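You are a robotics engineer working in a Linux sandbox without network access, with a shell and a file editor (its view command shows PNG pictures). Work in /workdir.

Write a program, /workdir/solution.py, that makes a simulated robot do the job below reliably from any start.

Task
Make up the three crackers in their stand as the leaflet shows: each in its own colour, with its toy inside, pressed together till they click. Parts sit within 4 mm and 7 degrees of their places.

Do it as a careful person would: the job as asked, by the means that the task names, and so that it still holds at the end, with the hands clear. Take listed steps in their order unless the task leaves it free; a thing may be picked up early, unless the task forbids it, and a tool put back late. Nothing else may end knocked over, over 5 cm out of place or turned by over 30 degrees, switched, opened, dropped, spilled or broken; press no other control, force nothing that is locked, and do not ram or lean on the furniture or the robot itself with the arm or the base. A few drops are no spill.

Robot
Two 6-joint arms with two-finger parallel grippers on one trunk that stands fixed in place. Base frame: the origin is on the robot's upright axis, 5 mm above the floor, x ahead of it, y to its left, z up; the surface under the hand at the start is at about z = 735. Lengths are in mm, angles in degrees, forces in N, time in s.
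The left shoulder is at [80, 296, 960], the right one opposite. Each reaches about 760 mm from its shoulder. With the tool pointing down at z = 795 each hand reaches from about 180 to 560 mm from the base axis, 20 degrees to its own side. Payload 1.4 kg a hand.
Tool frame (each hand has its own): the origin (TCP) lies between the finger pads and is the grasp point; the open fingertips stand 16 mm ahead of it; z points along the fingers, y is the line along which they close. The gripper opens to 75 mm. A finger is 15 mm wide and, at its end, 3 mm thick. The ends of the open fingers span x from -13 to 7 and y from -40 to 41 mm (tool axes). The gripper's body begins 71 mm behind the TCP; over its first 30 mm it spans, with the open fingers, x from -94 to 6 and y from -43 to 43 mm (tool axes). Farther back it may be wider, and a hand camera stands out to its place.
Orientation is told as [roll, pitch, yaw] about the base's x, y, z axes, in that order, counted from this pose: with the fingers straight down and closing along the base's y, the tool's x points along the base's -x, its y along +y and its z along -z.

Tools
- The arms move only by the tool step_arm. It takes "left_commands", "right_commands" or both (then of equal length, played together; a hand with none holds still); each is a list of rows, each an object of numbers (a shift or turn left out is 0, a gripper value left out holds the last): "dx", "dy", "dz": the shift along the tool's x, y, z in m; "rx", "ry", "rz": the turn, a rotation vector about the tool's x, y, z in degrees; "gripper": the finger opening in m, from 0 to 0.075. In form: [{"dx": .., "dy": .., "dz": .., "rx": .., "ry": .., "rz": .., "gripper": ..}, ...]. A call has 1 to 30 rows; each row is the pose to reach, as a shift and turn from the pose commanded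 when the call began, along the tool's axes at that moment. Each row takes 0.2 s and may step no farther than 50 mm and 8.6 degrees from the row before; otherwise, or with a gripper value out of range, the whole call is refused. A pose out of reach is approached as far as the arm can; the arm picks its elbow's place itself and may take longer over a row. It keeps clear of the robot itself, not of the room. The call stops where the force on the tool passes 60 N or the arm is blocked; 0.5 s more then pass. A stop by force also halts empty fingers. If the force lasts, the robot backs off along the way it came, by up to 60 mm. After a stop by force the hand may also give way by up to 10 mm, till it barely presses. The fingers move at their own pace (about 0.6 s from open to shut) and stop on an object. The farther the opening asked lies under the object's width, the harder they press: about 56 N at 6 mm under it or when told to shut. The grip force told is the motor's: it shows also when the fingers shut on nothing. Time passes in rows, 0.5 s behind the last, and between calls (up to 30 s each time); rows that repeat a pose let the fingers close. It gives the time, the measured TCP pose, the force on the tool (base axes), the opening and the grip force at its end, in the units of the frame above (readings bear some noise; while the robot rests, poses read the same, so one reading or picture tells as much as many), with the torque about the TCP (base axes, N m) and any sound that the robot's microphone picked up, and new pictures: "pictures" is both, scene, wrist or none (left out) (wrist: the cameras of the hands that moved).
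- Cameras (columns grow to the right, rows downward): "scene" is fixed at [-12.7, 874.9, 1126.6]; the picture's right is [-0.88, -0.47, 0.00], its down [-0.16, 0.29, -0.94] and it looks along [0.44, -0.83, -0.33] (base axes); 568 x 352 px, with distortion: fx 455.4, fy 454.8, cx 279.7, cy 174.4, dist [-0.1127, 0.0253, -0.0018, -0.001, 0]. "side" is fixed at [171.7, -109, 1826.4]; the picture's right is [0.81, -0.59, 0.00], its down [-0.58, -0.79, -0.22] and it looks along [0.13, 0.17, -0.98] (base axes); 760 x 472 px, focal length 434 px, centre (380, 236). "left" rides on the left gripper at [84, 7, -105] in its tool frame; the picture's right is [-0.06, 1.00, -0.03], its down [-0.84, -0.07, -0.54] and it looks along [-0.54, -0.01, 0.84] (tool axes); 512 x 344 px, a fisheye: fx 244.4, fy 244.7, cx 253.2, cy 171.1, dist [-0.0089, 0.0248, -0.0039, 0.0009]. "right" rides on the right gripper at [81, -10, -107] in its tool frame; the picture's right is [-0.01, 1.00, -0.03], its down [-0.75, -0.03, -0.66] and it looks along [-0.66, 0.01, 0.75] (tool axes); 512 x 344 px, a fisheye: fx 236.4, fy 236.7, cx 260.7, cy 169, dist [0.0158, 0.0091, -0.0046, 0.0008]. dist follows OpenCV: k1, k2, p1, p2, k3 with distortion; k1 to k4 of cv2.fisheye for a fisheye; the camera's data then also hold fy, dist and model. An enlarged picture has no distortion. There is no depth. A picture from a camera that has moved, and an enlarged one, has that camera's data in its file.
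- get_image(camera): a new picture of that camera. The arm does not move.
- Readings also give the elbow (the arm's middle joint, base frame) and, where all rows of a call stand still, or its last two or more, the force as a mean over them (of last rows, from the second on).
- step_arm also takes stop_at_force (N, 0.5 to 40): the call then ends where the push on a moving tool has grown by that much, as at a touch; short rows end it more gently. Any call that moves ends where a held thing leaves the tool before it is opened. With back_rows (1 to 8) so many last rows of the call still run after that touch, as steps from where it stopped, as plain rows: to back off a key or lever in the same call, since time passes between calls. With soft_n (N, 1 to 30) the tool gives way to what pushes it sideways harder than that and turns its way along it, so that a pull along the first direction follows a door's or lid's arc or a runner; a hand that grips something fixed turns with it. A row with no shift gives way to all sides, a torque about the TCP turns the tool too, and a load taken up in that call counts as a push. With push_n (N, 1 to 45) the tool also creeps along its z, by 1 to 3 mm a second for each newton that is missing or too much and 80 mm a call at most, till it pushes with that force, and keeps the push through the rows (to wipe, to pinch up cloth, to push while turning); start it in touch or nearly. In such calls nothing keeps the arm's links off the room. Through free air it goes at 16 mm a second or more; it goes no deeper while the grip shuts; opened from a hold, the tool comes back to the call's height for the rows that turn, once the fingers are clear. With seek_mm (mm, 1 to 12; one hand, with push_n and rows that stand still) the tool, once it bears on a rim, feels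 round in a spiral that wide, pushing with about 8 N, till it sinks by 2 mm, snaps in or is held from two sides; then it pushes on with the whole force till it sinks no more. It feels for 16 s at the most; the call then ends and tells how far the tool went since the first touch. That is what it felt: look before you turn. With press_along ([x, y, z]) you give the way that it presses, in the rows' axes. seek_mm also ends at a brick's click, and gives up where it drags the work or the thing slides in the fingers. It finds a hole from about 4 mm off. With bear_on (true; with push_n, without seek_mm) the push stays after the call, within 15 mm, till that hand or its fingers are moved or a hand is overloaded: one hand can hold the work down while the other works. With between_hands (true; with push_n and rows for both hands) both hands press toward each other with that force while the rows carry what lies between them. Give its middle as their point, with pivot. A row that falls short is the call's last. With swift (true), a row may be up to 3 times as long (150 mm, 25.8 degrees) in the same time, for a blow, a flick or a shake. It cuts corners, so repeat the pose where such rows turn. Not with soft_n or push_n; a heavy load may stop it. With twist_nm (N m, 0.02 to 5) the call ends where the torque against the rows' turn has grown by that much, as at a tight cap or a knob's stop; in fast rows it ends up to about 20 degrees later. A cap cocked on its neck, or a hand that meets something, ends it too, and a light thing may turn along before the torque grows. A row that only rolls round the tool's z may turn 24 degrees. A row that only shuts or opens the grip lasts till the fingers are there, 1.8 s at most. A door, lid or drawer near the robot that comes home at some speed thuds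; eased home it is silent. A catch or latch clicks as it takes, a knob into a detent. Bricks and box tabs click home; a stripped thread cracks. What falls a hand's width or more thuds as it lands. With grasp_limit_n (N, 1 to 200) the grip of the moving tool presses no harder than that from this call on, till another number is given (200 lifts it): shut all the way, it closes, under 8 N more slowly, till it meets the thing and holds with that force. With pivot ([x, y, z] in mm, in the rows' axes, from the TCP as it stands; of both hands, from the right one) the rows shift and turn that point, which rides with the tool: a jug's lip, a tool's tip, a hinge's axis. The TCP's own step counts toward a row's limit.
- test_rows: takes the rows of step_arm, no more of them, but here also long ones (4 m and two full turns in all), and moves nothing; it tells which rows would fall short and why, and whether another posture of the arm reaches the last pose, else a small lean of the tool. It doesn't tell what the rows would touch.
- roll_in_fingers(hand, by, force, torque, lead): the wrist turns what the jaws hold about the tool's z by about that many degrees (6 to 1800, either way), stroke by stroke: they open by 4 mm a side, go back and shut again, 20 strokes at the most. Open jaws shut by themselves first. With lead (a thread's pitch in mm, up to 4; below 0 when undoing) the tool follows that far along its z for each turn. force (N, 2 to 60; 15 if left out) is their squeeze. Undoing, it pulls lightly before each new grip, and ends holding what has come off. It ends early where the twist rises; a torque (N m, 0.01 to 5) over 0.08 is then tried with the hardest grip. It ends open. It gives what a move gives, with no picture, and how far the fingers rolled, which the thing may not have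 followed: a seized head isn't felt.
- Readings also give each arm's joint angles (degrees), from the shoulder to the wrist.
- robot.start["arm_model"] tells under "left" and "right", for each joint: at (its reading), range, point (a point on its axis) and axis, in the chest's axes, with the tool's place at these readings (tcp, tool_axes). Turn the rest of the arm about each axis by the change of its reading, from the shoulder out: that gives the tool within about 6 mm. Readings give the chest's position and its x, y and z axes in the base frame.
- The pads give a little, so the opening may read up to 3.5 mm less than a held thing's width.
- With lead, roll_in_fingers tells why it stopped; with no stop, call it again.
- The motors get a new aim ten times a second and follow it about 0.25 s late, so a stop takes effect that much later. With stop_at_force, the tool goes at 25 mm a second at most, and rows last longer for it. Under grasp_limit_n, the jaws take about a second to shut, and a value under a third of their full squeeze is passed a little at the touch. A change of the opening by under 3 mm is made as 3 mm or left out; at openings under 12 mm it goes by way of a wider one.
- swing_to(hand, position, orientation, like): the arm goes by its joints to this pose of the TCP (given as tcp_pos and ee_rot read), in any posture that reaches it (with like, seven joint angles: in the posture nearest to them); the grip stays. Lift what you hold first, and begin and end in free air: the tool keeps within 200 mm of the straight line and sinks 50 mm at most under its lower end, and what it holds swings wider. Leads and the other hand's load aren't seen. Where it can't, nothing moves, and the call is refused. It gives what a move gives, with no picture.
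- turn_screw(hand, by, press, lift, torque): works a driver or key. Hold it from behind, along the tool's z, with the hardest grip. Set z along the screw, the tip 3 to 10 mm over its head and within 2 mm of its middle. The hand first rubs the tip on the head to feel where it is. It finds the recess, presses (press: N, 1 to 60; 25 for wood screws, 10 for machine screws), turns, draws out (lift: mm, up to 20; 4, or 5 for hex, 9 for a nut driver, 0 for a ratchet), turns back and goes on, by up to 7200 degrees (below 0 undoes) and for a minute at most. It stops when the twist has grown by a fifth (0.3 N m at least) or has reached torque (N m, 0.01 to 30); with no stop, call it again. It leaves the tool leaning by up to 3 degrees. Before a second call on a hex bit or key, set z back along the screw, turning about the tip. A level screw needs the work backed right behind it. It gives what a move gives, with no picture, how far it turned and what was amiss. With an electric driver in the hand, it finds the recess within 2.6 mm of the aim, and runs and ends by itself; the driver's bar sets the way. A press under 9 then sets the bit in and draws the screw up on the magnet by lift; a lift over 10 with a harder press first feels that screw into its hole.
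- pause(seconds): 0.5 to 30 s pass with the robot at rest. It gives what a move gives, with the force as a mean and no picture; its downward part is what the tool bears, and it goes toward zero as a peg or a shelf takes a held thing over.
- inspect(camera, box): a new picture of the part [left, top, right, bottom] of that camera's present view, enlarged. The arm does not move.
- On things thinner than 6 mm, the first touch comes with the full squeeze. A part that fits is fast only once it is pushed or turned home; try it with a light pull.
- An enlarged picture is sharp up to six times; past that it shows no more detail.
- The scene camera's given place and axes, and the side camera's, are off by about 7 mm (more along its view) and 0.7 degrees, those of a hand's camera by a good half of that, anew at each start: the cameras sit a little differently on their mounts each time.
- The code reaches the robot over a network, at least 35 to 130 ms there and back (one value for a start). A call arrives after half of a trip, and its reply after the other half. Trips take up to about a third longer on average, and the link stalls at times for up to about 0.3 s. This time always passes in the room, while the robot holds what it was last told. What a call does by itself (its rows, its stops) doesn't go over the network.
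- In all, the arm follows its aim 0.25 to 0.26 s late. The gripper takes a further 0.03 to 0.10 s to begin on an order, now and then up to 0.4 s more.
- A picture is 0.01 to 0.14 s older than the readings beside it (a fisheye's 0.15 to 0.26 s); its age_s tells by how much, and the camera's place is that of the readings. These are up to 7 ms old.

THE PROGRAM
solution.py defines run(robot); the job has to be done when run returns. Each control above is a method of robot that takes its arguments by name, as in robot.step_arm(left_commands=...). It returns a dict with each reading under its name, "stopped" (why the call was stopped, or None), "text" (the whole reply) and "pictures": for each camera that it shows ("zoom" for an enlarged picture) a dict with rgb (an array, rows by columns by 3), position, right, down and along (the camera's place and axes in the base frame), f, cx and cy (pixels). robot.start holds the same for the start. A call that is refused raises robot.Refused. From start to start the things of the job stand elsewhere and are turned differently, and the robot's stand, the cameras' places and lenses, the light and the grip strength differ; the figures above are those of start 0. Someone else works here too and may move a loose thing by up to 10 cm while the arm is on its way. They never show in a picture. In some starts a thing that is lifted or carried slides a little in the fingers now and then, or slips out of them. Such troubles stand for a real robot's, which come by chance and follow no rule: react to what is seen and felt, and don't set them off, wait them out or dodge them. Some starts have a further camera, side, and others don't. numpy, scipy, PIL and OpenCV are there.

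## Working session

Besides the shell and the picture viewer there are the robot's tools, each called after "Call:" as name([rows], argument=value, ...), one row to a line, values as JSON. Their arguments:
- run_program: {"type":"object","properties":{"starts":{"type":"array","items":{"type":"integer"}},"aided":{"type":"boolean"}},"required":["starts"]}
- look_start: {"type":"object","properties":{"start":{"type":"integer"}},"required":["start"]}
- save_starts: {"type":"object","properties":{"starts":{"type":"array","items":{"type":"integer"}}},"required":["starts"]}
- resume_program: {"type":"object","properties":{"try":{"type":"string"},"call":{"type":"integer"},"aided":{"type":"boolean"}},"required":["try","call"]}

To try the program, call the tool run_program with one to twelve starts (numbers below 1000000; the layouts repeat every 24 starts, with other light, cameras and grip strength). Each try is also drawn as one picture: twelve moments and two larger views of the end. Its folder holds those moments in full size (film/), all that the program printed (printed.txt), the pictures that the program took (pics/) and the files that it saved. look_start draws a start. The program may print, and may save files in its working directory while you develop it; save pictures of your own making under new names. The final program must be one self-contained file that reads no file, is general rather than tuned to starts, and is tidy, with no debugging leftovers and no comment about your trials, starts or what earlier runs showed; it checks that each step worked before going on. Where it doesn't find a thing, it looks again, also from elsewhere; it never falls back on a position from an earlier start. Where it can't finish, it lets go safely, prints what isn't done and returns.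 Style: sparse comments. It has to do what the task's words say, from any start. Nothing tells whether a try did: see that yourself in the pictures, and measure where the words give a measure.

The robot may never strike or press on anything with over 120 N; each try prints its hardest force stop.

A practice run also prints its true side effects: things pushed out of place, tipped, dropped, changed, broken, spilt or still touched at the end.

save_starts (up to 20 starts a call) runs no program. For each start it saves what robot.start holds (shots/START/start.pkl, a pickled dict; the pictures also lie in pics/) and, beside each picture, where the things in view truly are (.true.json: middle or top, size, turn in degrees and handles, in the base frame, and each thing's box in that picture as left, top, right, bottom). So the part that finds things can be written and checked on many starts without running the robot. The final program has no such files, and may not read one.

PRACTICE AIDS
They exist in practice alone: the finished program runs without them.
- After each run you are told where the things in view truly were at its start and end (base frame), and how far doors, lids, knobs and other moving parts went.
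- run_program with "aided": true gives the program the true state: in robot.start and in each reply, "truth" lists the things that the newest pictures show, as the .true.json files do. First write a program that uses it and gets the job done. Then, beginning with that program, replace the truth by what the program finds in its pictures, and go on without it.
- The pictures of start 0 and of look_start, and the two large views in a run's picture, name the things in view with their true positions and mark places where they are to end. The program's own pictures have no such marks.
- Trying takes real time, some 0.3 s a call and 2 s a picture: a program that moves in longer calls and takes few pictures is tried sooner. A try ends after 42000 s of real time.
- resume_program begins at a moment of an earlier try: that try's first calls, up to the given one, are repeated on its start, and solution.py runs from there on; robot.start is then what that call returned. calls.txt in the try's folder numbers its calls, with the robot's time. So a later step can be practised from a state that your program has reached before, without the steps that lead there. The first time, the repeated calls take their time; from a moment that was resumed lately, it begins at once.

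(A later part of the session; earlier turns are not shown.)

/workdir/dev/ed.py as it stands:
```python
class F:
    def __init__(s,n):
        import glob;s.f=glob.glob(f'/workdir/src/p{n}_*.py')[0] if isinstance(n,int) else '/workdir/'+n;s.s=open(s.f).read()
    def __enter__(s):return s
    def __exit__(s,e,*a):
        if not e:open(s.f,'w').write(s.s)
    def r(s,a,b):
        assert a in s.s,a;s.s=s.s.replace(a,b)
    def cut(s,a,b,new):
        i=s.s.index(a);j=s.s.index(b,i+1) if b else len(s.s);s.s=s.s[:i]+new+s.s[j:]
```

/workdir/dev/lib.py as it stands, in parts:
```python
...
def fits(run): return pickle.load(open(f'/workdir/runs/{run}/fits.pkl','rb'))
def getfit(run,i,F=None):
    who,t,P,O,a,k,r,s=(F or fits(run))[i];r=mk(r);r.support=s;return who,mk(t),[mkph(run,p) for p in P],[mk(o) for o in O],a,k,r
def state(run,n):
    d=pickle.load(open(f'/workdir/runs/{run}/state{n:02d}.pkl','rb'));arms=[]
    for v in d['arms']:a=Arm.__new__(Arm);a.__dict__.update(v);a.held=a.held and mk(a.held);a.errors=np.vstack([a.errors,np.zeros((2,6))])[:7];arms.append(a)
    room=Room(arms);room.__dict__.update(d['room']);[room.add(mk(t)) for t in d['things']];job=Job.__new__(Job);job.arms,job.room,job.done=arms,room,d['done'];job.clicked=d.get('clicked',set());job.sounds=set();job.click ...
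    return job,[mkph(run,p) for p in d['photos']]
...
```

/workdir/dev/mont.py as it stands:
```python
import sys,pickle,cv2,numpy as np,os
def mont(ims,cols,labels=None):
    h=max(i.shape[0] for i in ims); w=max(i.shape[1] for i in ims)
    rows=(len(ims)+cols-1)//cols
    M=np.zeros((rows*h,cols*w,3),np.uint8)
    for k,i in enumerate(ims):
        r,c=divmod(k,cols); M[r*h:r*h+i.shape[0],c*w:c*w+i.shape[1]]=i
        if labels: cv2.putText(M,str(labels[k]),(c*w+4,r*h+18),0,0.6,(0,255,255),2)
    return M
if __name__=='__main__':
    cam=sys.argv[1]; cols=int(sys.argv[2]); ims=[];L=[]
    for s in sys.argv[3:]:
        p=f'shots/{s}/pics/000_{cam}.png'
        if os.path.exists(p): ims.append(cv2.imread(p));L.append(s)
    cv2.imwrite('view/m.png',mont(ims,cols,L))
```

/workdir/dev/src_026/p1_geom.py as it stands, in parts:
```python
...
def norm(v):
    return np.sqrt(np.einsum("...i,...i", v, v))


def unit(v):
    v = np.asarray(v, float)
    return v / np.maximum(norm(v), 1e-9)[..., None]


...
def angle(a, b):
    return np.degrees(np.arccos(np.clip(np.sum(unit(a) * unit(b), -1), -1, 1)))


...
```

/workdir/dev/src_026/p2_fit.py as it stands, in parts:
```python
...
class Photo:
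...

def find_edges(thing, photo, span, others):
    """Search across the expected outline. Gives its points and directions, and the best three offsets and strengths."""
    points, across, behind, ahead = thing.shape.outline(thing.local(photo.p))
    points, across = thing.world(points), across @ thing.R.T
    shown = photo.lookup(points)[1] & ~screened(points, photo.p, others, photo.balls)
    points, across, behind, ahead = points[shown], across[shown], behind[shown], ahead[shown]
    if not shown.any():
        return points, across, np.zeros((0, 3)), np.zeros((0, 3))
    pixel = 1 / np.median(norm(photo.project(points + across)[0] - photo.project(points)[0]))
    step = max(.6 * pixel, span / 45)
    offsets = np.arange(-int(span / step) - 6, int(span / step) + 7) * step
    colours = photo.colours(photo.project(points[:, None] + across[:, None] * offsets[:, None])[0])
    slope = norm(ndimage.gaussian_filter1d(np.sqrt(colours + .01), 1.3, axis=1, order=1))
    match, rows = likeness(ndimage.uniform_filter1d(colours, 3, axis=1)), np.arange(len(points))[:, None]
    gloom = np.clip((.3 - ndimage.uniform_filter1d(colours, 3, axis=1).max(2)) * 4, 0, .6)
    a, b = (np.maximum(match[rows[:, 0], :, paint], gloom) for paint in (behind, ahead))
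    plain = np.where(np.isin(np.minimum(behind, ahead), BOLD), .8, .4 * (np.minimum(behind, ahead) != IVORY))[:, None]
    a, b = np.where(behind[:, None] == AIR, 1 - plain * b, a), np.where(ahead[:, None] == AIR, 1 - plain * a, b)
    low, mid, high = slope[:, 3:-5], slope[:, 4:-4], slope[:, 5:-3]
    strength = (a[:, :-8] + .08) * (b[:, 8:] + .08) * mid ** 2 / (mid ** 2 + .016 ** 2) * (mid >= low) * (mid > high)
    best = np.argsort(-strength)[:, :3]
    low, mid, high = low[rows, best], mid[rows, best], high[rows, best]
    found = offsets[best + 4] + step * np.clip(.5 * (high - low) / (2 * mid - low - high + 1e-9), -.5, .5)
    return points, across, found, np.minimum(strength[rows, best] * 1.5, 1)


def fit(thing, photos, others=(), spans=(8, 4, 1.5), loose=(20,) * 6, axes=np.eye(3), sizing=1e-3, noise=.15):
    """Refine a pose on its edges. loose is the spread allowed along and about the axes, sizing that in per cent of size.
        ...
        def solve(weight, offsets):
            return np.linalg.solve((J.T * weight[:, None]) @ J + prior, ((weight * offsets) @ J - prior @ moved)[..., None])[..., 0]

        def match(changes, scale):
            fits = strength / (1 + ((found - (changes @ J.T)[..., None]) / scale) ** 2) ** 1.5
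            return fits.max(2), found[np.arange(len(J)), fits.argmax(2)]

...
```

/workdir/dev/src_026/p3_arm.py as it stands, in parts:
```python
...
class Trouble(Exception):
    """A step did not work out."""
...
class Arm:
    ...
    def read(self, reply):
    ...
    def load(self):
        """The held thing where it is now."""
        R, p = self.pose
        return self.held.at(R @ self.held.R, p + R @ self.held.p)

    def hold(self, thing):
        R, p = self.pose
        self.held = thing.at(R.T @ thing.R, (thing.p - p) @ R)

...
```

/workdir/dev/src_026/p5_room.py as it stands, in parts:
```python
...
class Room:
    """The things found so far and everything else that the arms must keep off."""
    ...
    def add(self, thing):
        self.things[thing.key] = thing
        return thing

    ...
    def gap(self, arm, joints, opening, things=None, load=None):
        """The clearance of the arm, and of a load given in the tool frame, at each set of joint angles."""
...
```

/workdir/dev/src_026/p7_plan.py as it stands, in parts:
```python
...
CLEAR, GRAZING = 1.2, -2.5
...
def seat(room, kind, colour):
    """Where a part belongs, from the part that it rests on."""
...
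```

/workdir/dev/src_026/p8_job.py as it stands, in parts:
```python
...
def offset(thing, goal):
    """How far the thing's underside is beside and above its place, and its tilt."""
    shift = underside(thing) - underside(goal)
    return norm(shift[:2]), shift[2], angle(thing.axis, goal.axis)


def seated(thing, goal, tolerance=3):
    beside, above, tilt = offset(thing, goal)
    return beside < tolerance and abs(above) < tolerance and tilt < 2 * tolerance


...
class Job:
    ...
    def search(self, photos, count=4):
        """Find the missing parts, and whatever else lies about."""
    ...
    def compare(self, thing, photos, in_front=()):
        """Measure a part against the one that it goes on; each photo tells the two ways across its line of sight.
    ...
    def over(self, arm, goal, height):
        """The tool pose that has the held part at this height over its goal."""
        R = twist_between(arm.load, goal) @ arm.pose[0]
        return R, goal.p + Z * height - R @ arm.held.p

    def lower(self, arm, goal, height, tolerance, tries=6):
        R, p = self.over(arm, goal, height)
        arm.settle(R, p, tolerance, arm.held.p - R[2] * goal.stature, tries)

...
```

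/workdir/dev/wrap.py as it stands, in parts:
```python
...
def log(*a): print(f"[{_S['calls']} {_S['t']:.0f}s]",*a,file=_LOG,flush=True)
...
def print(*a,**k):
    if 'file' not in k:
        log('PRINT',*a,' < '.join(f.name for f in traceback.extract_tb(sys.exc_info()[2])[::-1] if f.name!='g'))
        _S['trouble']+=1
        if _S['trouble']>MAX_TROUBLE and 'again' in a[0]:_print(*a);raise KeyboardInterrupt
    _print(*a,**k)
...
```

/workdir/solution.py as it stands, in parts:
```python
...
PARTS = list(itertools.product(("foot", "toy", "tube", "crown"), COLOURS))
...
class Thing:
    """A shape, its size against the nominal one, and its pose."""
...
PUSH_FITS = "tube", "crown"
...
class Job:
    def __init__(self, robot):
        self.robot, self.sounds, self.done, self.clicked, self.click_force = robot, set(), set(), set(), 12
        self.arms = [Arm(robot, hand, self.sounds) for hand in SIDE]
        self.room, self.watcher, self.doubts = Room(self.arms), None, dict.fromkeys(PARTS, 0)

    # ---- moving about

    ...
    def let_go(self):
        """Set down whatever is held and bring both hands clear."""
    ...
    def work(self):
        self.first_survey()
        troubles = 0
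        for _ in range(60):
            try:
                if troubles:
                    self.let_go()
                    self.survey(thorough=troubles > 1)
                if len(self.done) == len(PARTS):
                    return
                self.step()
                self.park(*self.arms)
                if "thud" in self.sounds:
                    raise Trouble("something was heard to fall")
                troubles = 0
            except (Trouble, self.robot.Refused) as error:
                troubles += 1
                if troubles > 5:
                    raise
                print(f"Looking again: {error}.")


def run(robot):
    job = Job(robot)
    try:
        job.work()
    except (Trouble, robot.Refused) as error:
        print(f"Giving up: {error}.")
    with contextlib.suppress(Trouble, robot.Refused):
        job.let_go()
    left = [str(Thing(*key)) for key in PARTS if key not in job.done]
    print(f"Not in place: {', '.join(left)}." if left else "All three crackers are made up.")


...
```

```bash
cd /workdir/dev && grep "^\[305 \|^\[327 \|^\[248 " ../runs/026_start75/log.txt | cut -c1-140; cat vf.py
```

```text
[248 393s]    fit#111 feel green foot n1 s0.70 d[-0.2 -0.  -0.1] a1.2 tilt1.0
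[248 393s]    fit#112 locate green foot n1 s0.72 d[0.3 0.  0.2] a0.5 tilt1.5
[248 393s]    fit#113 locate stand n1 s0.71 d[-0.8  0.2  0.2] a0.1 tilt0.2
[248 393s]    fit#114 locate green foot n1 s0.67 d[-1.6 -3.2 -3.9] a1.8 tilt0.8
[248 393s]    fit#115 locate stand n1 s0.90 d[ 0.9  0.1 -1.4] a0.3 tilt0.2
[248 393s]   sight [ 1.1 13.7  0.1] [-0.6  1.  13.7] TRUE [-2.3 -2.7 14.7] tilt 6 base [364.0, -49.0, 753.0] 0 lean 8 watch [332.  11.  40.]
[305 448s]    fit#151 feel green foot n1 s0.71 d[-0.7  0.2 -0.3] a0.3 tilt0.1
[305 448s]    fit#152 locate green foot n1 s0.71 d[-0.1 -0.  -0.2] a0.3 tilt0.4
[305 448s]    fit#153 locate stand n1 s0.70 d[-0.9  0.7 -0.3] a0.1 tilt0.2
[305 448s]    fit#154 locate green foot n1 s0.71 d[-0.8 -2.9 -3.7] a2.9 tilt2.8
[305 448s]    fit#155 locate stand n1 s0.90 d[ 1.   0.2 -1.4] a0.3 tilt0.2
[305 448s]   sight [ 0.  14.6  0.2] [ 0.  -0.1 14.6] TRUE [-2.3 -2.7 14.7] tilt 7 base [364.0, -49.0, 753.0] 0 lean 11 watch [332.  11.  38.
[327 469s]    fit#167 feel green foot n1 s0.55 d[-0.5  0.  -0.3] a0.2 tilt0.1
[327 469s]    fit#168 feel green foot n1 s0.78 d[-4.1 -1.8 -4. ] a3.1 tilt23.1
[327 469s]    fit#169 locate green foot n1 s0.74 d[0.  0.2 0. ] a0.4 tilt22.8
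[327 469s]    fit#170 locate stand n1 s0.68 d[-0.7  0.5  0.4] a0.0 tilt0.2
[327 469s]    fit#171 locate green foot n1 s0.41 d[ 1.  -0.7 -2.5] a0.2 tilt23.0
[327 469s]    fit#172 locate green foot n1 s0.42 d[15.5 -0.8 -4.3] a1.3 tilt22.2
[327 469s]    fit#173 locate stand n1 s0.89 d[ 0.9  0.4 -1.4] a0.2 tilt0.2
[327 469s]   sight [24.8 19.4 22.8] [-9.5 -5.5 16.7] TRUE [-1.3 -5.7 16.7] tilt 10 base [364.0, -49.0, 753.0] 0 lean 10 watch [331.  11.  37
from lib import *
run=sys.argv[1];ims=[];L=[];sc=float(os.environ.get('SC',.6))
for i in sys.argv[2:]:
    if '_' in i:run=i;continue
    who,t,P,O,a,k,r=getfit(run,int(i))
    for p in P:ims.append(draw(p,[r],None,O));L.append(f'{i} {who} {r.support:.2f}')
show(ims,int(1300/512/sc),sc,L)
```

```bash
cd /workdir/dev; SC=.8 python vf.py 026_start75 76 79 151 154 167 171
```

```text
(no output)
```

View /workdir/view/m.png

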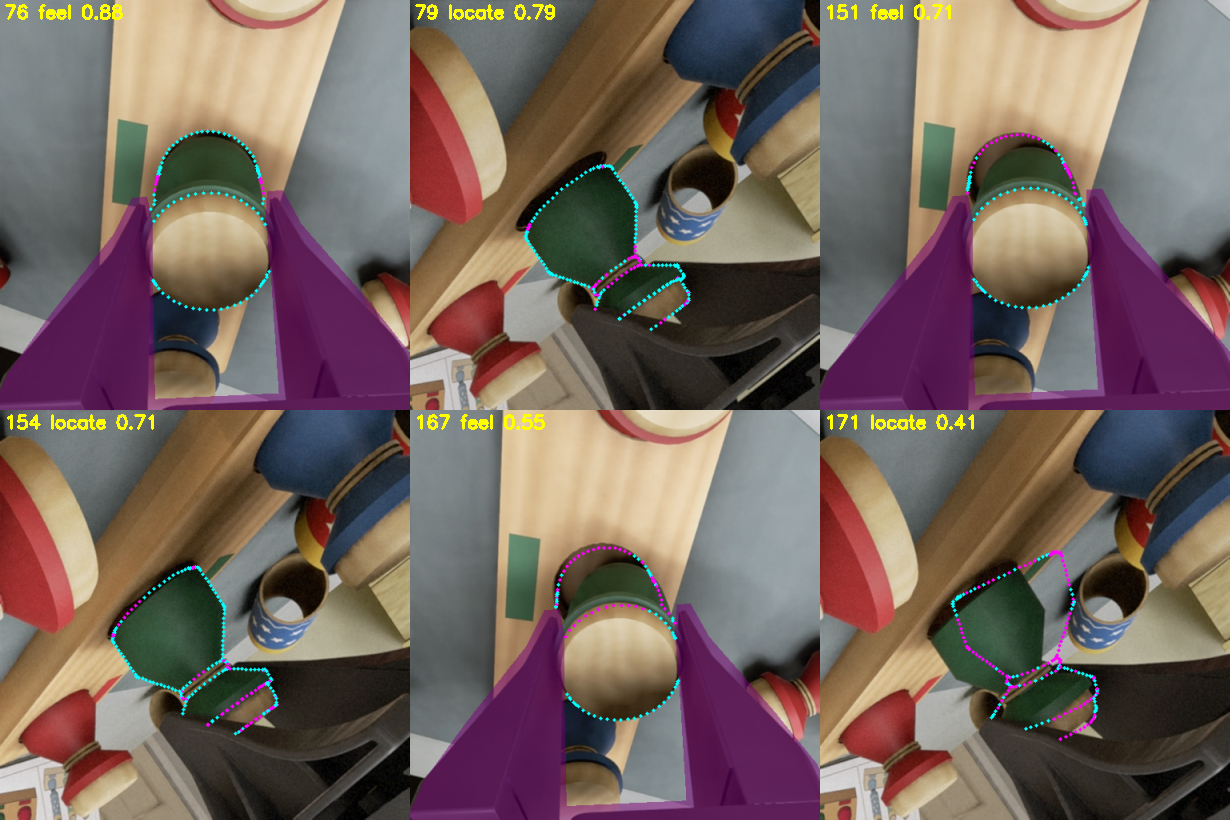

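```bash
cd /workdir/dev; cat > rim.py <<'EOF'
import sys,glob,re,numpy as np
for f in sorted(g for a in sys.argv[1:] for g in glob.glob(f'/workdir/runs/{a}*/log.txt')):
    o=[]
    for l in open(f):
        if m:=re.search(r'== GRASP (\w+) (\w+)',l):o.append([m[1][0]+m[2][:2] if m[1] in('red','green','blue') else m[1][:3],0,0])
        if (m:=re.search(r' ease (-0.6|3.0) ',l)) and o:o[-1][1]+=1
        if ' sight ' in l and o:o[-1][2]+=1
    print(f[14:25],*(f'{a}{b}/{c}' for a,b,c in o if b>1))
EOF
python rim.py 020 024 026
```

```text
020_start53
020_start57
020_start61
020_start62
020_start63 die3/16
020_start64
020_start65 bel2/8
020_start66
020_start67 die4/15
020_start68 bel2/11 die3/12
020_start69 bel2/7
020_start70
024_start53 bel2/8 bcr2/7
024_start66 bfo3/12
024_start72 die2/10
024_start73 die6/25 btu2/11 gtu2/8
024_start74 die2/8
024_start75 bfo2/9 toa2/8
024_start77 rfo2/10 bel2/8 toa2/7 die3/10 rtu2/10
024_start78 gfo2/10
024_start79 gfo2/8 bfo2/9 bel2/9 rtu2/8 btu4/16
024_start80
024_start81 bel4/24 toa2/9
026_start66 toa2/11
026_start72 gfo2/7
026_start75 gfo7/41 gfo2/10
026_start77 die2/7 rtu2/9 rcr2/8
026_start82
026_start83 btu2/10
026_start85 die2/7
026_start86 bfo3/15
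026_start87 toa2/7
026_start88 die2/9
026_start89 bel2/7
```

```bash
cd /workdir/dev && cat > gl.py <<'EOF'
import lib
from lib import *
src=open('/workdir/src/p2_fit.py').read();src=src[src.index('def find_edges'):src.index('def fit')]
V={'A':src,
 'B':src.replace('1 - plain * b, a)','1 - plain * match[rows[:, 0], :, ahead], a)').replace('1 - plain * a, b)','1 - plain * match[rows[:, 0], :, behind], b)'),
 'C':src.replace('* 4, 0, .6)','* 4, 0, .4)'),
 'D':src.replace('* 4, 0, .6)','* 4, 0, .25)')}
res=[]
for d in sorted(glob.glob(f'/workdir/runs/{sys.argv[1]}_start*')):
    run=d.split('/')[-1]
    try:F=fits(run)
    except Exception:continue
    pend=[]
    for l in open(d+'/log.txt'):
        if m:=re.search(r'fit#(\d+) feel',l):pend=[int(m[1])]
        if ' sight ' in l and pend and (m:=re.search(r'TRUE .* tilt (\d+) base',l)):
            who,t,ph,o,a,k,r=getfit(run,pend[0],F);row=[run,pend[0],str(t),int(m[1])];pend=[]
            for v in V.values():
                exec(v,vars(lib));r=lib.fit(t,ph,o,*a,**k);row.append((angle(r.axis,Z),r.support,norm(r.p-t.p)))
            res.append(row)
pickle.dump(res,open(f'/tmp/gl{sys.argv[1]}.pkl','wb'))
EOF
(timeout 560 python gl.py 024 & timeout 560 python gl.py 026; wait); cat > gl2.py <<'EOF'
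import pickle,numpy as np,glob
R=[r for f in glob.glob('/tmp/gl0*.pkl') for r in pickle.load(open(f,'rb'))]
for n in sorted({r[2] for r in R},key=lambda n:n.split()[-1]):
    S=[r for r in R if r[2]==n];T=np.array([r[3] for r in S]);A=np.array([r[4:] for r in S])
    print(f'{n:12s} {len(S):4d} bad',(abs(A[...,0]-T[:,None])>1.5).sum(0),'support',A[...,1].mean(0).round(2),'p5',np.percentile(A[...,1],5,axis=0).round(2),'jump',(A[...,2]>1.2).sum(0))
EOF
python gl2.py
```

```text
bell          133 bad [30 26 25 28] support [0.95 0.95 0.95 0.95] p5 [0.85 0.84 0.85 0.85] jump [40 42 43 42]
blue crown     96 bad [4 4 4 4] support [0.78 0.78 0.78 0.78] p5 [0.67 0.68 0.66 0.67] jump [5 4 5 6]
red crown      96 bad [1 1 1 0] support [0.83 0.83 0.83 0.83] p5 [0.67 0.7  0.69 0.69] jump [ 9  7 10 12]
green crown    78 bad [0 0 0 0] support [0.77 0.78 0.77 0.77] p5 [0.69 0.7  0.68 0.7 ] jump [3 3 3 3]
die           174 bad [19 19 18 18] support [0.96 0.96 0.96 0.96] p5 [0.86 0.86 0.87 0.88] jump [15 15 13 16]
green foot    171 bad [37 37 36 36] support [0.86 0.86 0.86 0.85] p5 [0.7  0.7  0.69 0.68] jump [22 25 19 22]
blue foot     141 bad [1 1 0 0] support [0.88 0.88 0.88 0.88] p5 [0.8  0.81 0.79 0.79] jump [8 8 8 9]
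red foot      123 bad [1 1 0 0] support [0.95 0.95 0.95 0.95] p5 [0.86 0.86 0.87 0.87] jump [4 4 3 3]
toadstool     124 bad [0 0 0 0] support [0.97 0.97 0.97 0.97] p5 [0.9 0.9 0.9 0.9] jump [ 9 10  8  8]
blue tube     143 bad [2 1 0 0] support [0.81 0.81 0.81 0.8 ] p5 [0.68 0.68 0.68 0.66] jump [21 20 18 24]
red tube      127 bad [5 4 5 4] support [0.83 0.83 0.83 0.83] p5 [0.72 0.72 0.72 0.73] jump [25 24 23 24]
green tube    119 bad [2 1 0 0] support [0.81 0.81 0.8  0.8 ] p5 [0.65 0.65 0.66 0.66] jump [17 19 24 25]
```

```bash
cd /workdir/dev && cat > /tmp/e.py <<'EOF'
from ed import F
with F(8) as f:
    f.r('''        arm.hold(load)
        return goal
''','''        arm.hold(load)
        if angle(load.axis, goal.axis) > 10 and not self.room.gap(arm, arm.solve(*self.over(arm, goal, 0)), arm.gap) > GRAZING:
            raise Trouble(f"the {load} has turned in the fingers")
        return goal
''')
    f.r('for attempt in range(7):\n            self.lower(arm, goal, depth + 7','for attempt in range(4 if goal.kind == "foot" else 7):\n            self.lower(arm, goal, depth + 7')
    f.r('measured and seated(*measured) or','measured and seated(*measured, 3.5) or')
EOF
PYTHONPATH=. python /tmp/e.py
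cat > t_tmp.py <<'EOF'
from lib import *
run='026_start75';F=fits(run)
who,t,ph,o=getfit(run,517,F)[:4];ph+=getfit(run,520,F)[2]
job=Job.__new__(Job);job.room=Room([]);job.room.size=t.size;job.done=set();job.arms=[]
for x in o+[t]:job.room.add(x)
print(offset(t,seat(job.room,*t.key)));print(offset(*job.compare(t,ph)), unit(t.p-ph[1].p))
job,_=state(run,5);arm=job.arms[0];g=seat(job.room,*arm.held.key)
print(job.room.gap(arm,arm.solve(*job.over(arm,g,0)),arm.gap),job.room.gap(arm,np.full(6,np.nan),arm.gap))
EOF
python t_tmp.py; grep -n "THINGS\|PRINT\|examine\|GRASP" ../runs/026_start86/log.txt | cut -c1-700 | head -12
```

```text
(np.float64(1.0398600197500216), np.float64(-1.8340881734904997), np.float64(0.2124997773481648))
(np.float64(3.1057117561247094), np.float64(-0.8328770817354325), np.float64(0.2223710182865535)) [ 0.78  0.43 -0.46]
-9.924990778404275 nan
40:[88 163s] THINGS stand [ 483. -138.  759.] t0 m0.62 | red foot [351. -28. 781.] t1 m0.77 | red tube [604. -70. 769.] t89 m0.56 | blue foot [515. 267. 780.] t1 m0.48 | green crown [427. 188. 771.] t90 m0.44 | green foot [608. 158. 780.] t1 m0.46 | red crown [ 308. -394.  771.] t91 m0.41 | blue crown [ 447. -351.  771.] t91 m0.30 | blue tube [560. 221. 769.] t88 m0.27 | green tube [ 533. -423.  769.] t90 m0.64 | die [ 388. -314.  759.] t1 m0.70 | bell [ 452. -307.  762.] t1 m0.91 size 0.946 floor 749.3 done 0
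42:[88 163s] == GRASP red tube right cost 6.3 final False lean 29 open 61
50:[109 207s] == GRASP red foot right cost 4.1 final True lean 21 open 61
92:[166 289s] == GRASP green foot left cost 5.3 final True lean 41 open 61
135:[214 356s] == GRASP blue foot left cost 11.0 final True lean 50 open 61
239:[352 501s] == GRASP bell right cost 5.1 final True lean 10 open 30
282:[398 559s] == GRASP die right cost 10.6 final True lean 21 open 27
320:[444 620s] PRINT Looking again: a toy is nowhere to be seen. step < work
326:[507 715s] THINGS stand [ 483. -138.  759.] t0 m0.00 | green crown [427. 188. 771.] t91 m0.39 | red crown [ 308. -394.  771.] t91 m0.40 | blue crown [ 446. -351.  771.] t91 m0.29 | blue tube [560. 220. 769.] t88 m0.33 | green tube [ 532. -423.  770.] t90 m0.20 | red tube [418.  68. 769.] t89 m0.53 | toadstool [ 539. -268.  762.] t0 m0.84 size 0.946 floor 749.3 done 5
328:[507 715s] == GRASP toadstool right cost 5.0 final True lean 0 open 42
365:[548 775s] == GRASP red tube left cost 6.9 final True lean 9 open 61
445:[639 918s] == GRASP green tube right cost 11.3 final True lean 22 open 50
```

```bash
cd /workdir && ./mk.sh && cat mk.sh && python -m py_compile solution.py && (python -m pyflakes solution.py 2>&1 | head); grep -n "open(\|pickle\|imwrite\|truth\|print(" solution.py; grep -n "#" solution.py | cut -c1-170; sed -n 1,24p solution.py; awk 'length>135' solution.py | wc -l
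python - <<'EOF'
import re,collections
s=open('/workdir/solution.py').read()
names=set(re.findall(r'def (\w+)',s))|set(re.findall(r'^([A-Z_]+) =',s,re.M))|set(re.findall(r'self\.(\w+)',s))
c=collections.Counter(re.findall(r'\w+',s))
print([n for n in names if c[n]<2])
print(re.findall(r'.*\.force\b.*',s))
EOF
```

```text
#!/bin/bash
cd /workdir; cat src/p*.py $@ > solution.py; python -m py_compile solution.py && rm -rf __pycache__
python3.13: No module named pyflakes
2032:                print(f"Looking again: {error}.")
2040:        print(f"Giving up: {error}.")
2044:    print(f"Not in place: {', '.join(left)}." if left else "All three crackers are made up.")
23:# ---------------------------------------------------------------- geometry
78:# ---------------------------------------------------------------- arm kinematics
126:# ---------------------------------------------------------------- shapes, at nominal size
419:# ---------------------------------------------------------------- pictures
421:# hue and its spread, least and most saturation
587:# ---------------------------------------------------------------- the arms
591:# rows: joint offsets, sag per N m, play, the camera's turn and shift on its bracket, the base's turn and shift, gear ripple
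596:# sections of a finger: tool z, least tool x, thickness
817:# ---------------------------------------------------------------- calibration
946:# ---------------------------------------------------------------- what is where
1124:# ---------------------------------------------------------------- finding things
1327:# ---------------------------------------------------------------- choosing grasps
1329:# heights above a part's underside at which it can be gripped, with their cost
1495:# ---------------------------------------------------------------- the job
1497:# postures of the left arm; the right one mirrors them
1556:    # ---- moving about
1580:    # ---- looking
1762:    # ---- handling
1975:    # ---- the order of work
"""Make up three crackers in their stand: feet, toys, tubes, crowns. Millimetres, degrees, newtons."""
import contextlib
import copy
import functools
import itertools
import re

import cv2
import numpy as np
from scipy import ndimage, sparse
from scipy.linalg import block_diag
from scipy.sparse.csgraph import connected_components, dijkstra
from scipy.spatial import cKDTree
from scipy.spatial.transform import Rotation

X, Y, Z = np.eye(3)
COLOURS = ("red", "green", "blue")
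TOYS = {"red": "die", "green": "bell", "blue": "toadstool"}
STAND = ("stand", "")
PARTS = list(itertools.product(("foot", "toy", "tube", "crown"), COLOURS))


# ---------------------------------------------------------------- geometry

4
['run', '__str__']
['        self.force = np.array(reply.get(key + "mean force", reply[key + "wrist_force"]))']
```

```bash
cd /workdir/dev && cat > /tmp/e.py <<'EOF'
from ed import F
with F(3) as f:
    f.r('''        self.force = np.array(reply.get(key + "mean force", reply[key + "wrist_force"]))\n''','')
with F('dev/wrap.py') as f:
    f.r('_FITS=[]\n','_FITS=[]\nArm.force=property(lambda s:np.array(s.reply.get(s.hand+"_mean force",s.reply[s.hand+"_wrist_force"])))\n')
EOF
PYTHONPATH=. python /tmp/e.py; cd ..; ./mk.sh; awk 'length>132 {print FILENAME": "FNR": "length}' src/*.py; cat src/p4_calib.py; cat res.sh | head -30
```

```text
src/p2_fit.py: 22: 139
src/p3_arm.py: 140: 133
src/p7_plan.py: 41: 140
src/p7_plan.py: 122: 136
src/p8_job.py: 202: 135
src/p8_job.py: 264: 135
src/p8_job.py: 419: 136


# ---------------------------------------------------------------- calibration

def find_features(photo):
    """Rays and codes of the corners in a photo, as it is and as it would look from straight above."""
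    sift, rays, codes = cv2.SIFT_create(1500, contrastThreshold=.012), [], []
    grey, clear = cv2.cvtColor(photo.rgb, cv2.COLOR_RGB2GRAY), cv2.erode(photo.free.astype(np.uint8), np.ones((21, 21)))
    K = np.array([[photo.f, 0, photo.centre[0]], [0, photo.f, photo.centre[1]], [0, 0, 1]])
    for warp, size in (np.eye(3), grey.shape[::-1]), (K @ photo.R.T @ np.c_[Y, X, [130, -750, 755] - photo.p], (1500, 700)):
        image, mask = (cv2.warpPerspective(a, warp, size, flags=cv2.INTER_LINEAR | cv2.WARP_INVERSE_MAP, borderMode=border)
                       for a, border in ((grey, cv2.BORDER_REPLICATE), (clear, cv2.BORDER_CONSTANT)))
        keys, code = sift.detectAndCompute(image, cv2.erode(mask, np.ones((9, 9))))
        if keys:
            v = np.array([key.pt + (1.25,) for key in keys]) @ warp.T - warp.sum(1) / 4
            rays.append(photo.rays(v[:, :2] / v[:, 2:])[v[:, 2] > 0])
            codes.append(np.sqrt(code / code.sum(1)[:, None])[v[:, 2] > 0])
    return np.vstack(rays + [np.zeros((0, 3))]), np.vstack(codes + [np.zeros((0, 128), np.float32)])


def track_features(photos, features, tolerance):
    """Points seen in several photos. Gives them and, per sighting, the photo, the point and the ray."""
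    (rays, codes), links = zip(*features), [np.zeros((2, 0), int)]
    first, directions = np.cumsum([0] + [len(r) for r in rays]), [np.float32(r @ p.R.T) for r, p in zip(rays, photos)]
    for i, j in itertools.combinations(np.flatnonzero(np.diff(first) > 20), 2):
        base = unit(photos[j].p - photos[i].p)
        possible = abs(unit(np.cross(base, directions[i])) @ directions[j].T) < np.radians(tolerance)
        alike = codes[i] @ codes[j].T * (possible & ((directions[i] @ base)[:, None] > directions[j] @ base))
        b, best, mutual = alike.argmax(1), alike.max(1), alike.max(0)
        alike[np.arange(len(b)), b] = 0
        a = np.flatnonzero((1 - best < np.minimum(.5 * (1 - alike.max(1)), .06)) & (mutual[b] == best))
        links.append(np.array([a + first[i], b[a] + first[j]]))
    links, rays, directions = np.hstack(links), np.vstack(rays), np.vstack(directions)
    view = np.repeat(np.arange(len(photos)), np.diff(first))
    track = connected_components(sparse.coo_matrix((np.ones(links.shape[1]), links), (len(rays),) * 2), False)[1]
    eyes, points, sightings = np.array([photo.p for photo in photos])[view], [], []
    for label in np.flatnonzero(np.bincount(track) >= 2):
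        k = np.flatnonzero(track == label)
        k = k[np.unique(view[k], return_index=True)[1]]
        across = np.eye(3) - directions[k, :, None] * directions[k, None, :]
        if np.linalg.eigvalsh(across.sum(0))[0] > .005:
            point = np.linalg.solve(across.sum(0), apply(across, eyes[k]).sum(0))
            if angle(point - eyes[k], directions[k]).max() < tolerance and norm(point - eyes[k]).min() > 100:
                sightings += [(i, len(points)) for i in k]
                points.append(point)
    if len(points) < 30:
        raise Trouble("the cameras show too little to find the arms' errors")
    k, point = np.array(sightings).T
    return np.array(points), view[k], point, rays[k]


def find_fingertips(photos):
    """The open fingertips in the tool frame, and the rays along which these photos of one hand show them."""
    photo, (R, p) = photos[0], photos[0].arm.bracket()
    bright = np.sort([shot.rgb.max(2) for shot in photos], axis=0)[-2:].mean(0).astype(np.float32)
    fine = cv2.resize(bright, None, fx=4, fy=4, interpolation=cv2.INTER_CUBIC)
    tips, pixels = np.array([[5.5, side * (photo.gap / 2 + 1.6), 15.3] for side in (-1, 1)]), []
    for v in (tips - p) @ R:
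        corner = ((v[:2] / v[2] * photo.f + photo.centre) * 4).astype(int) - 120
        patch = fine[corner[1]:corner[1] + 240, corner[0]:corner[0] + 240]
        dark, ground = np.percentile(patch, 1), np.median(patch)
        for _ in range(2):
            labels = ndimage.label(patch < (dark + ground) / 2)[0]
            cells = np.argwhere(labels == np.bincount(labels[-1], minlength=2)[1:].argmax() + 1)
            if len(cells) < 100 or cells[0, 0] < 16:
                return tips[:0], tips[:0]
            row, column = cells[0, 0], cells[cells[:, 0] < cells[0, 0] + 8, 1].mean()
            ground = patch[row - 12, int(column)]
        pixels.append((corner + [column + .5, row]) / 4 - .5)
    return tips, photo.rays(np.array(pixels))


def calibrate(arms, photos):
    """Find both arms' errors, and the photos' poses, from how the photos agree. Gives the points seen."""
    features = [find_features(photo) for photo in photos]
    owner = np.array([arms.index(photo.arm) for photo in photos])
    tips = [find_fingertips([photo for photo in photos if photo.arm is arm]) for arm in arms]
    spread = np.r_[np.tile(ERROR_SPREAD.ravel(), 2), np.tile(np.repeat([.06, .3], 3), len(photos))]
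    x, count = np.zeros(len(spread)), ERROR_SPREAD.size

    def model(x):
        errors, shakes = USUAL_ERRORS + x[:2 * count].reshape(2, -1, 6), x[2 * count:].reshape(-1, 6)
        R, p = map(np.array, zip(*(photo.arm.camera(true_joints(photo.arm.hand, photo.q, photo.slack, errors[k]), errors[k])
                                   for k, photo in zip(owner, photos))))
        misses = []
        for arm, error, (places, seen) in zip(arms, errors, tips):
            bracket_R, bracket_p = arm.bracket(error)
            misses.append(500 * (unit(places - bracket_p) @ bracket_R - seen).ravel())
        return turn(shakes[:, :3]) @ R, p + shakes[:, 3:], misses, errors

    for k in range(22):
        R, p, misses, _ = model(x)
        if k in (0, 10, 16):
            for photo, pose in zip(photos, zip(R, p)):
                photo.R, photo.p = pose
            points, view, point, rays = track_features(photos, features, {0: 12, 10: 1.5, 16: .5}[k])
            trials = [model(x + .01 * np.r_[step, step, np.zeros(6 * len(photos))]) for step in np.eye(count)]
            pose_J = np.stack([np.c_[turn_of(t[0] @ inverse(R)), t[1] - p] * 100 for t in trials], 2)
            pose_J = np.concatenate([pose_J, np.tile(np.eye(6), (len(photos), 1, 1))], 2)
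            tip_J = sparse.block_diag([np.stack([(t[2][i] - misses[i]) * 100 for t in trials], 1) for i in (0, 1)]).tocsr()
            tip_J.resize(tip_J.shape[0], len(x) + points.size)
        offset, seen = points[point] - p[view], apply(R[view], rays)
        along = unit(offset)
        miss = 340 * (along - seen)
        weight = (1 + (norm(miss) / max(.6, 25 * .65 ** k)) ** 2) ** -.5
        point_J = (np.eye(3) - along[:, :, None] * along[:, None]) / norm(offset)[:, None, None]
        turn_J = np.radians(inverse(np.cross(seen[:, None], np.eye(3))))
        blocks = np.concatenate([np.concatenate([turn_J, -point_J], 2) @ pose_J[view], point_J], 2)
        columns = np.c_[owner[view, None] * count + np.arange(count), 2 * count + view[:, None] * 6 + np.arange(6),
                        len(x) + point[:, None] * 3 + np.arange(3)]
        J = sparse.csr_matrix(((340 * blocks * weight[:, None, None]).ravel(), np.repeat(columns, 3, 0).ravel(),
                               np.arange(3 * len(view) + 1) * columns.shape[1]), (3 * len(view), tip_J.shape[1]))
        J, residual = sparse.vstack([J, tip_J], "csr"), np.concatenate([(miss * weight[:, None]).ravel(), *misses])
        A, B = J[:, :len(x)], J[:, len(x):]
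        own = (B.T @ B + 1e-5 * sparse.eye(points.size)).tobsr((3, 3))
        own.data, shared, pull = np.linalg.inv(own.data), (B.T @ A).toarray(), B.T @ residual
        change = np.linalg.solve((A.T @ A).toarray() + np.diag(spread ** -2.) - shared.T @ (own @ shared),
                                 A.T @ residual + x / spread ** 2 - shared.T @ (own @ pull))
        x, points = x - change, points - (own @ (pull - shared @ change)).reshape(-1, 3)
    if np.median(norm(miss)) > 2:
        raise Trouble("the photos do not agree on the arms' errors")
    R, p, _, errors = model(x)
    for arm, error in zip(arms, errors):
        arm.errors, arm.white = error, find_white([photo for photo in photos if photo.arm is arm])
    for k, photo in enumerate(photos):
        photo.arm.register(photo)
        photo.R, photo.p = R[k], p[k]
    scatter = 1 - norm(np.stack([np.bincount(point, a) for a in along.T], 1)) / np.bincount(point)
    return points[(ndimage.maximum(norm(miss), point, np.arange(len(points))) < 2) & (scatter > .01)]
#!/bin/bash
# res.sh RUN STATE [extra files]: dev solution that goes on from a saved state
cd /workdir; run=$1; n=$2; shift 2
python - $run $n <<'P' > /tmp/resume.py
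import sys,base64,re
run,n=sys.argv[1],int(sys.argv[2]);b=base64.b64encode(open(f'runs/{run}/state{n:02d}.pkl','rb').read())
call=re.search(rf'\[(\d+) \d+s\] STEP state{n}\n',open(f'runs/{run}/log.txt').read()).group(1);print('call',call,file=sys.stderr)
print(f'''
import base64
_S['calls']={call}
def _init(s,robot):
    d=pickle.loads(base64.b64decode({b}));s.robot=robot;s.watcher=None;s.arms=[]
    for v in d['arms']:
        a=Arm.__new__(Arm);a.__dict__.update(v);a.robot=robot;a.errors=np.vstack([a.errors,np.zeros((2,6))])[:7];a.lens=robot.get_image(camera=a.hand)['pictures'][a.hand];a.reply=robot.start;s.arms.append(a)
    s.room=Room(s.arms);s.room.__dict__.update(d['room']);[s.room.add(Thing(*t)) for t in d['things']];s.done=d['done']
    s.clicked=d.get('clicked',set());s.sounds=s.arms[0].sounds=s.arms[1].sounds=set();s.click_force=d.get('click_force',12);s.doubts=dict.fromkeys(PARTS,0)
Job.__init__=_init;Job.first_survey=lambda s:None
''')
P
./mk.sh dev/wrap.py /tmp/resume.py $@
```

```bash
cd /workdir/dev && cat > /tmp/e.py <<'EOF'
from ed import F
with F(8) as f:
    f.r('''        self.room, self.watcher, self.doubts = Room(self.arms), None, dict.fromkeys(PARTS, 0)
''','''        self.room, self.watcher, self.doubts = Room(self.arms), None, dict.fromkeys(PARTS, 0)
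        self.setbacks = Trouble, robot.Refused, ValueError, LookupError
''')
    f.r('except (Trouble, self.robot.Refused) as error:','except self.setbacks as error:')
    f.r('except (Trouble, robot.Refused) as error:','except job.setbacks as error:')
    f.cut('    with contextlib.suppress(Trouble, robot.Refused):\n        job.let_go()',None,'''    with contextlib.suppress(*job.setbacks):
        job.let_go()
    left = [f"the {Thing(*key)} is not in place" for key in PARTS if key not in job.done]
    left += [f"the {Thing(*key)} was not heard to click" for key in job.done - job.clicked if key[0] in PUSH_FITS]
    print(f"Not done: {'; '.join(left)}." if left else "All three crackers are made up.")
''')
with F('res.sh') as f:
    f.r('s.robot=robot;s.watcher','s.robot=robot;s.setbacks=(Trouble,robot.Refused);s.watcher')
EOF
PYTHONPATH=. python /tmp/e.py; timeout 400 python mock.py 3; cd ..; ./mk.sh; tail -42 solution.py
```

```text
3 12 cpu 89 calls 373 t 718 rfo4 gfo4 bfo4 gto4 bto4 rto16 btu6 rtu5 gtu7 gcr6 rcr7 bcr9
                    self.park(self.partner(arm))
                    self.set_down(arm)
            if arm.held:
                arm.fingers(min(arm.gap + 20, 75))
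                arm.held = None
            if self.room.gap(arm, arm.joints, arm.gap) < 15:
                self.back_off(arm)
        self.park(*self.arms)

    def work(self):
        self.first_survey()
        troubles = 0
        for _ in range(60):
            try:
                if troubles:
                    self.let_go()
                    self.survey(thorough=troubles > 1)
                if len(self.done) == len(PARTS):
                    return
                self.step()
                self.park(*self.arms)
                if "thud" in self.sounds:
                    raise Trouble("something was heard to fall")
                troubles = 0
            except self.setbacks as error:
                troubles += 1
                if troubles > 5:
                    raise
                print(f"Looking again: {error}.")


def run(robot):
    job = Job(robot)
    try:
        job.work()
    except job.setbacks as error:
        print(f"Giving up: {error}.")
    with contextlib.suppress(*job.setbacks):
        job.let_go()
    left = [f"the {Thing(*key)} is not in place" for key in PARTS if key not in job.done]
    left += [f"the {Thing(*key)} was not heard to click" for key in job.done - job.clicked if key[0] in PUSH_FITS]
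    print(f"Not done: {'; '.join(left)}." if left else "All three crackers are made up.")
```

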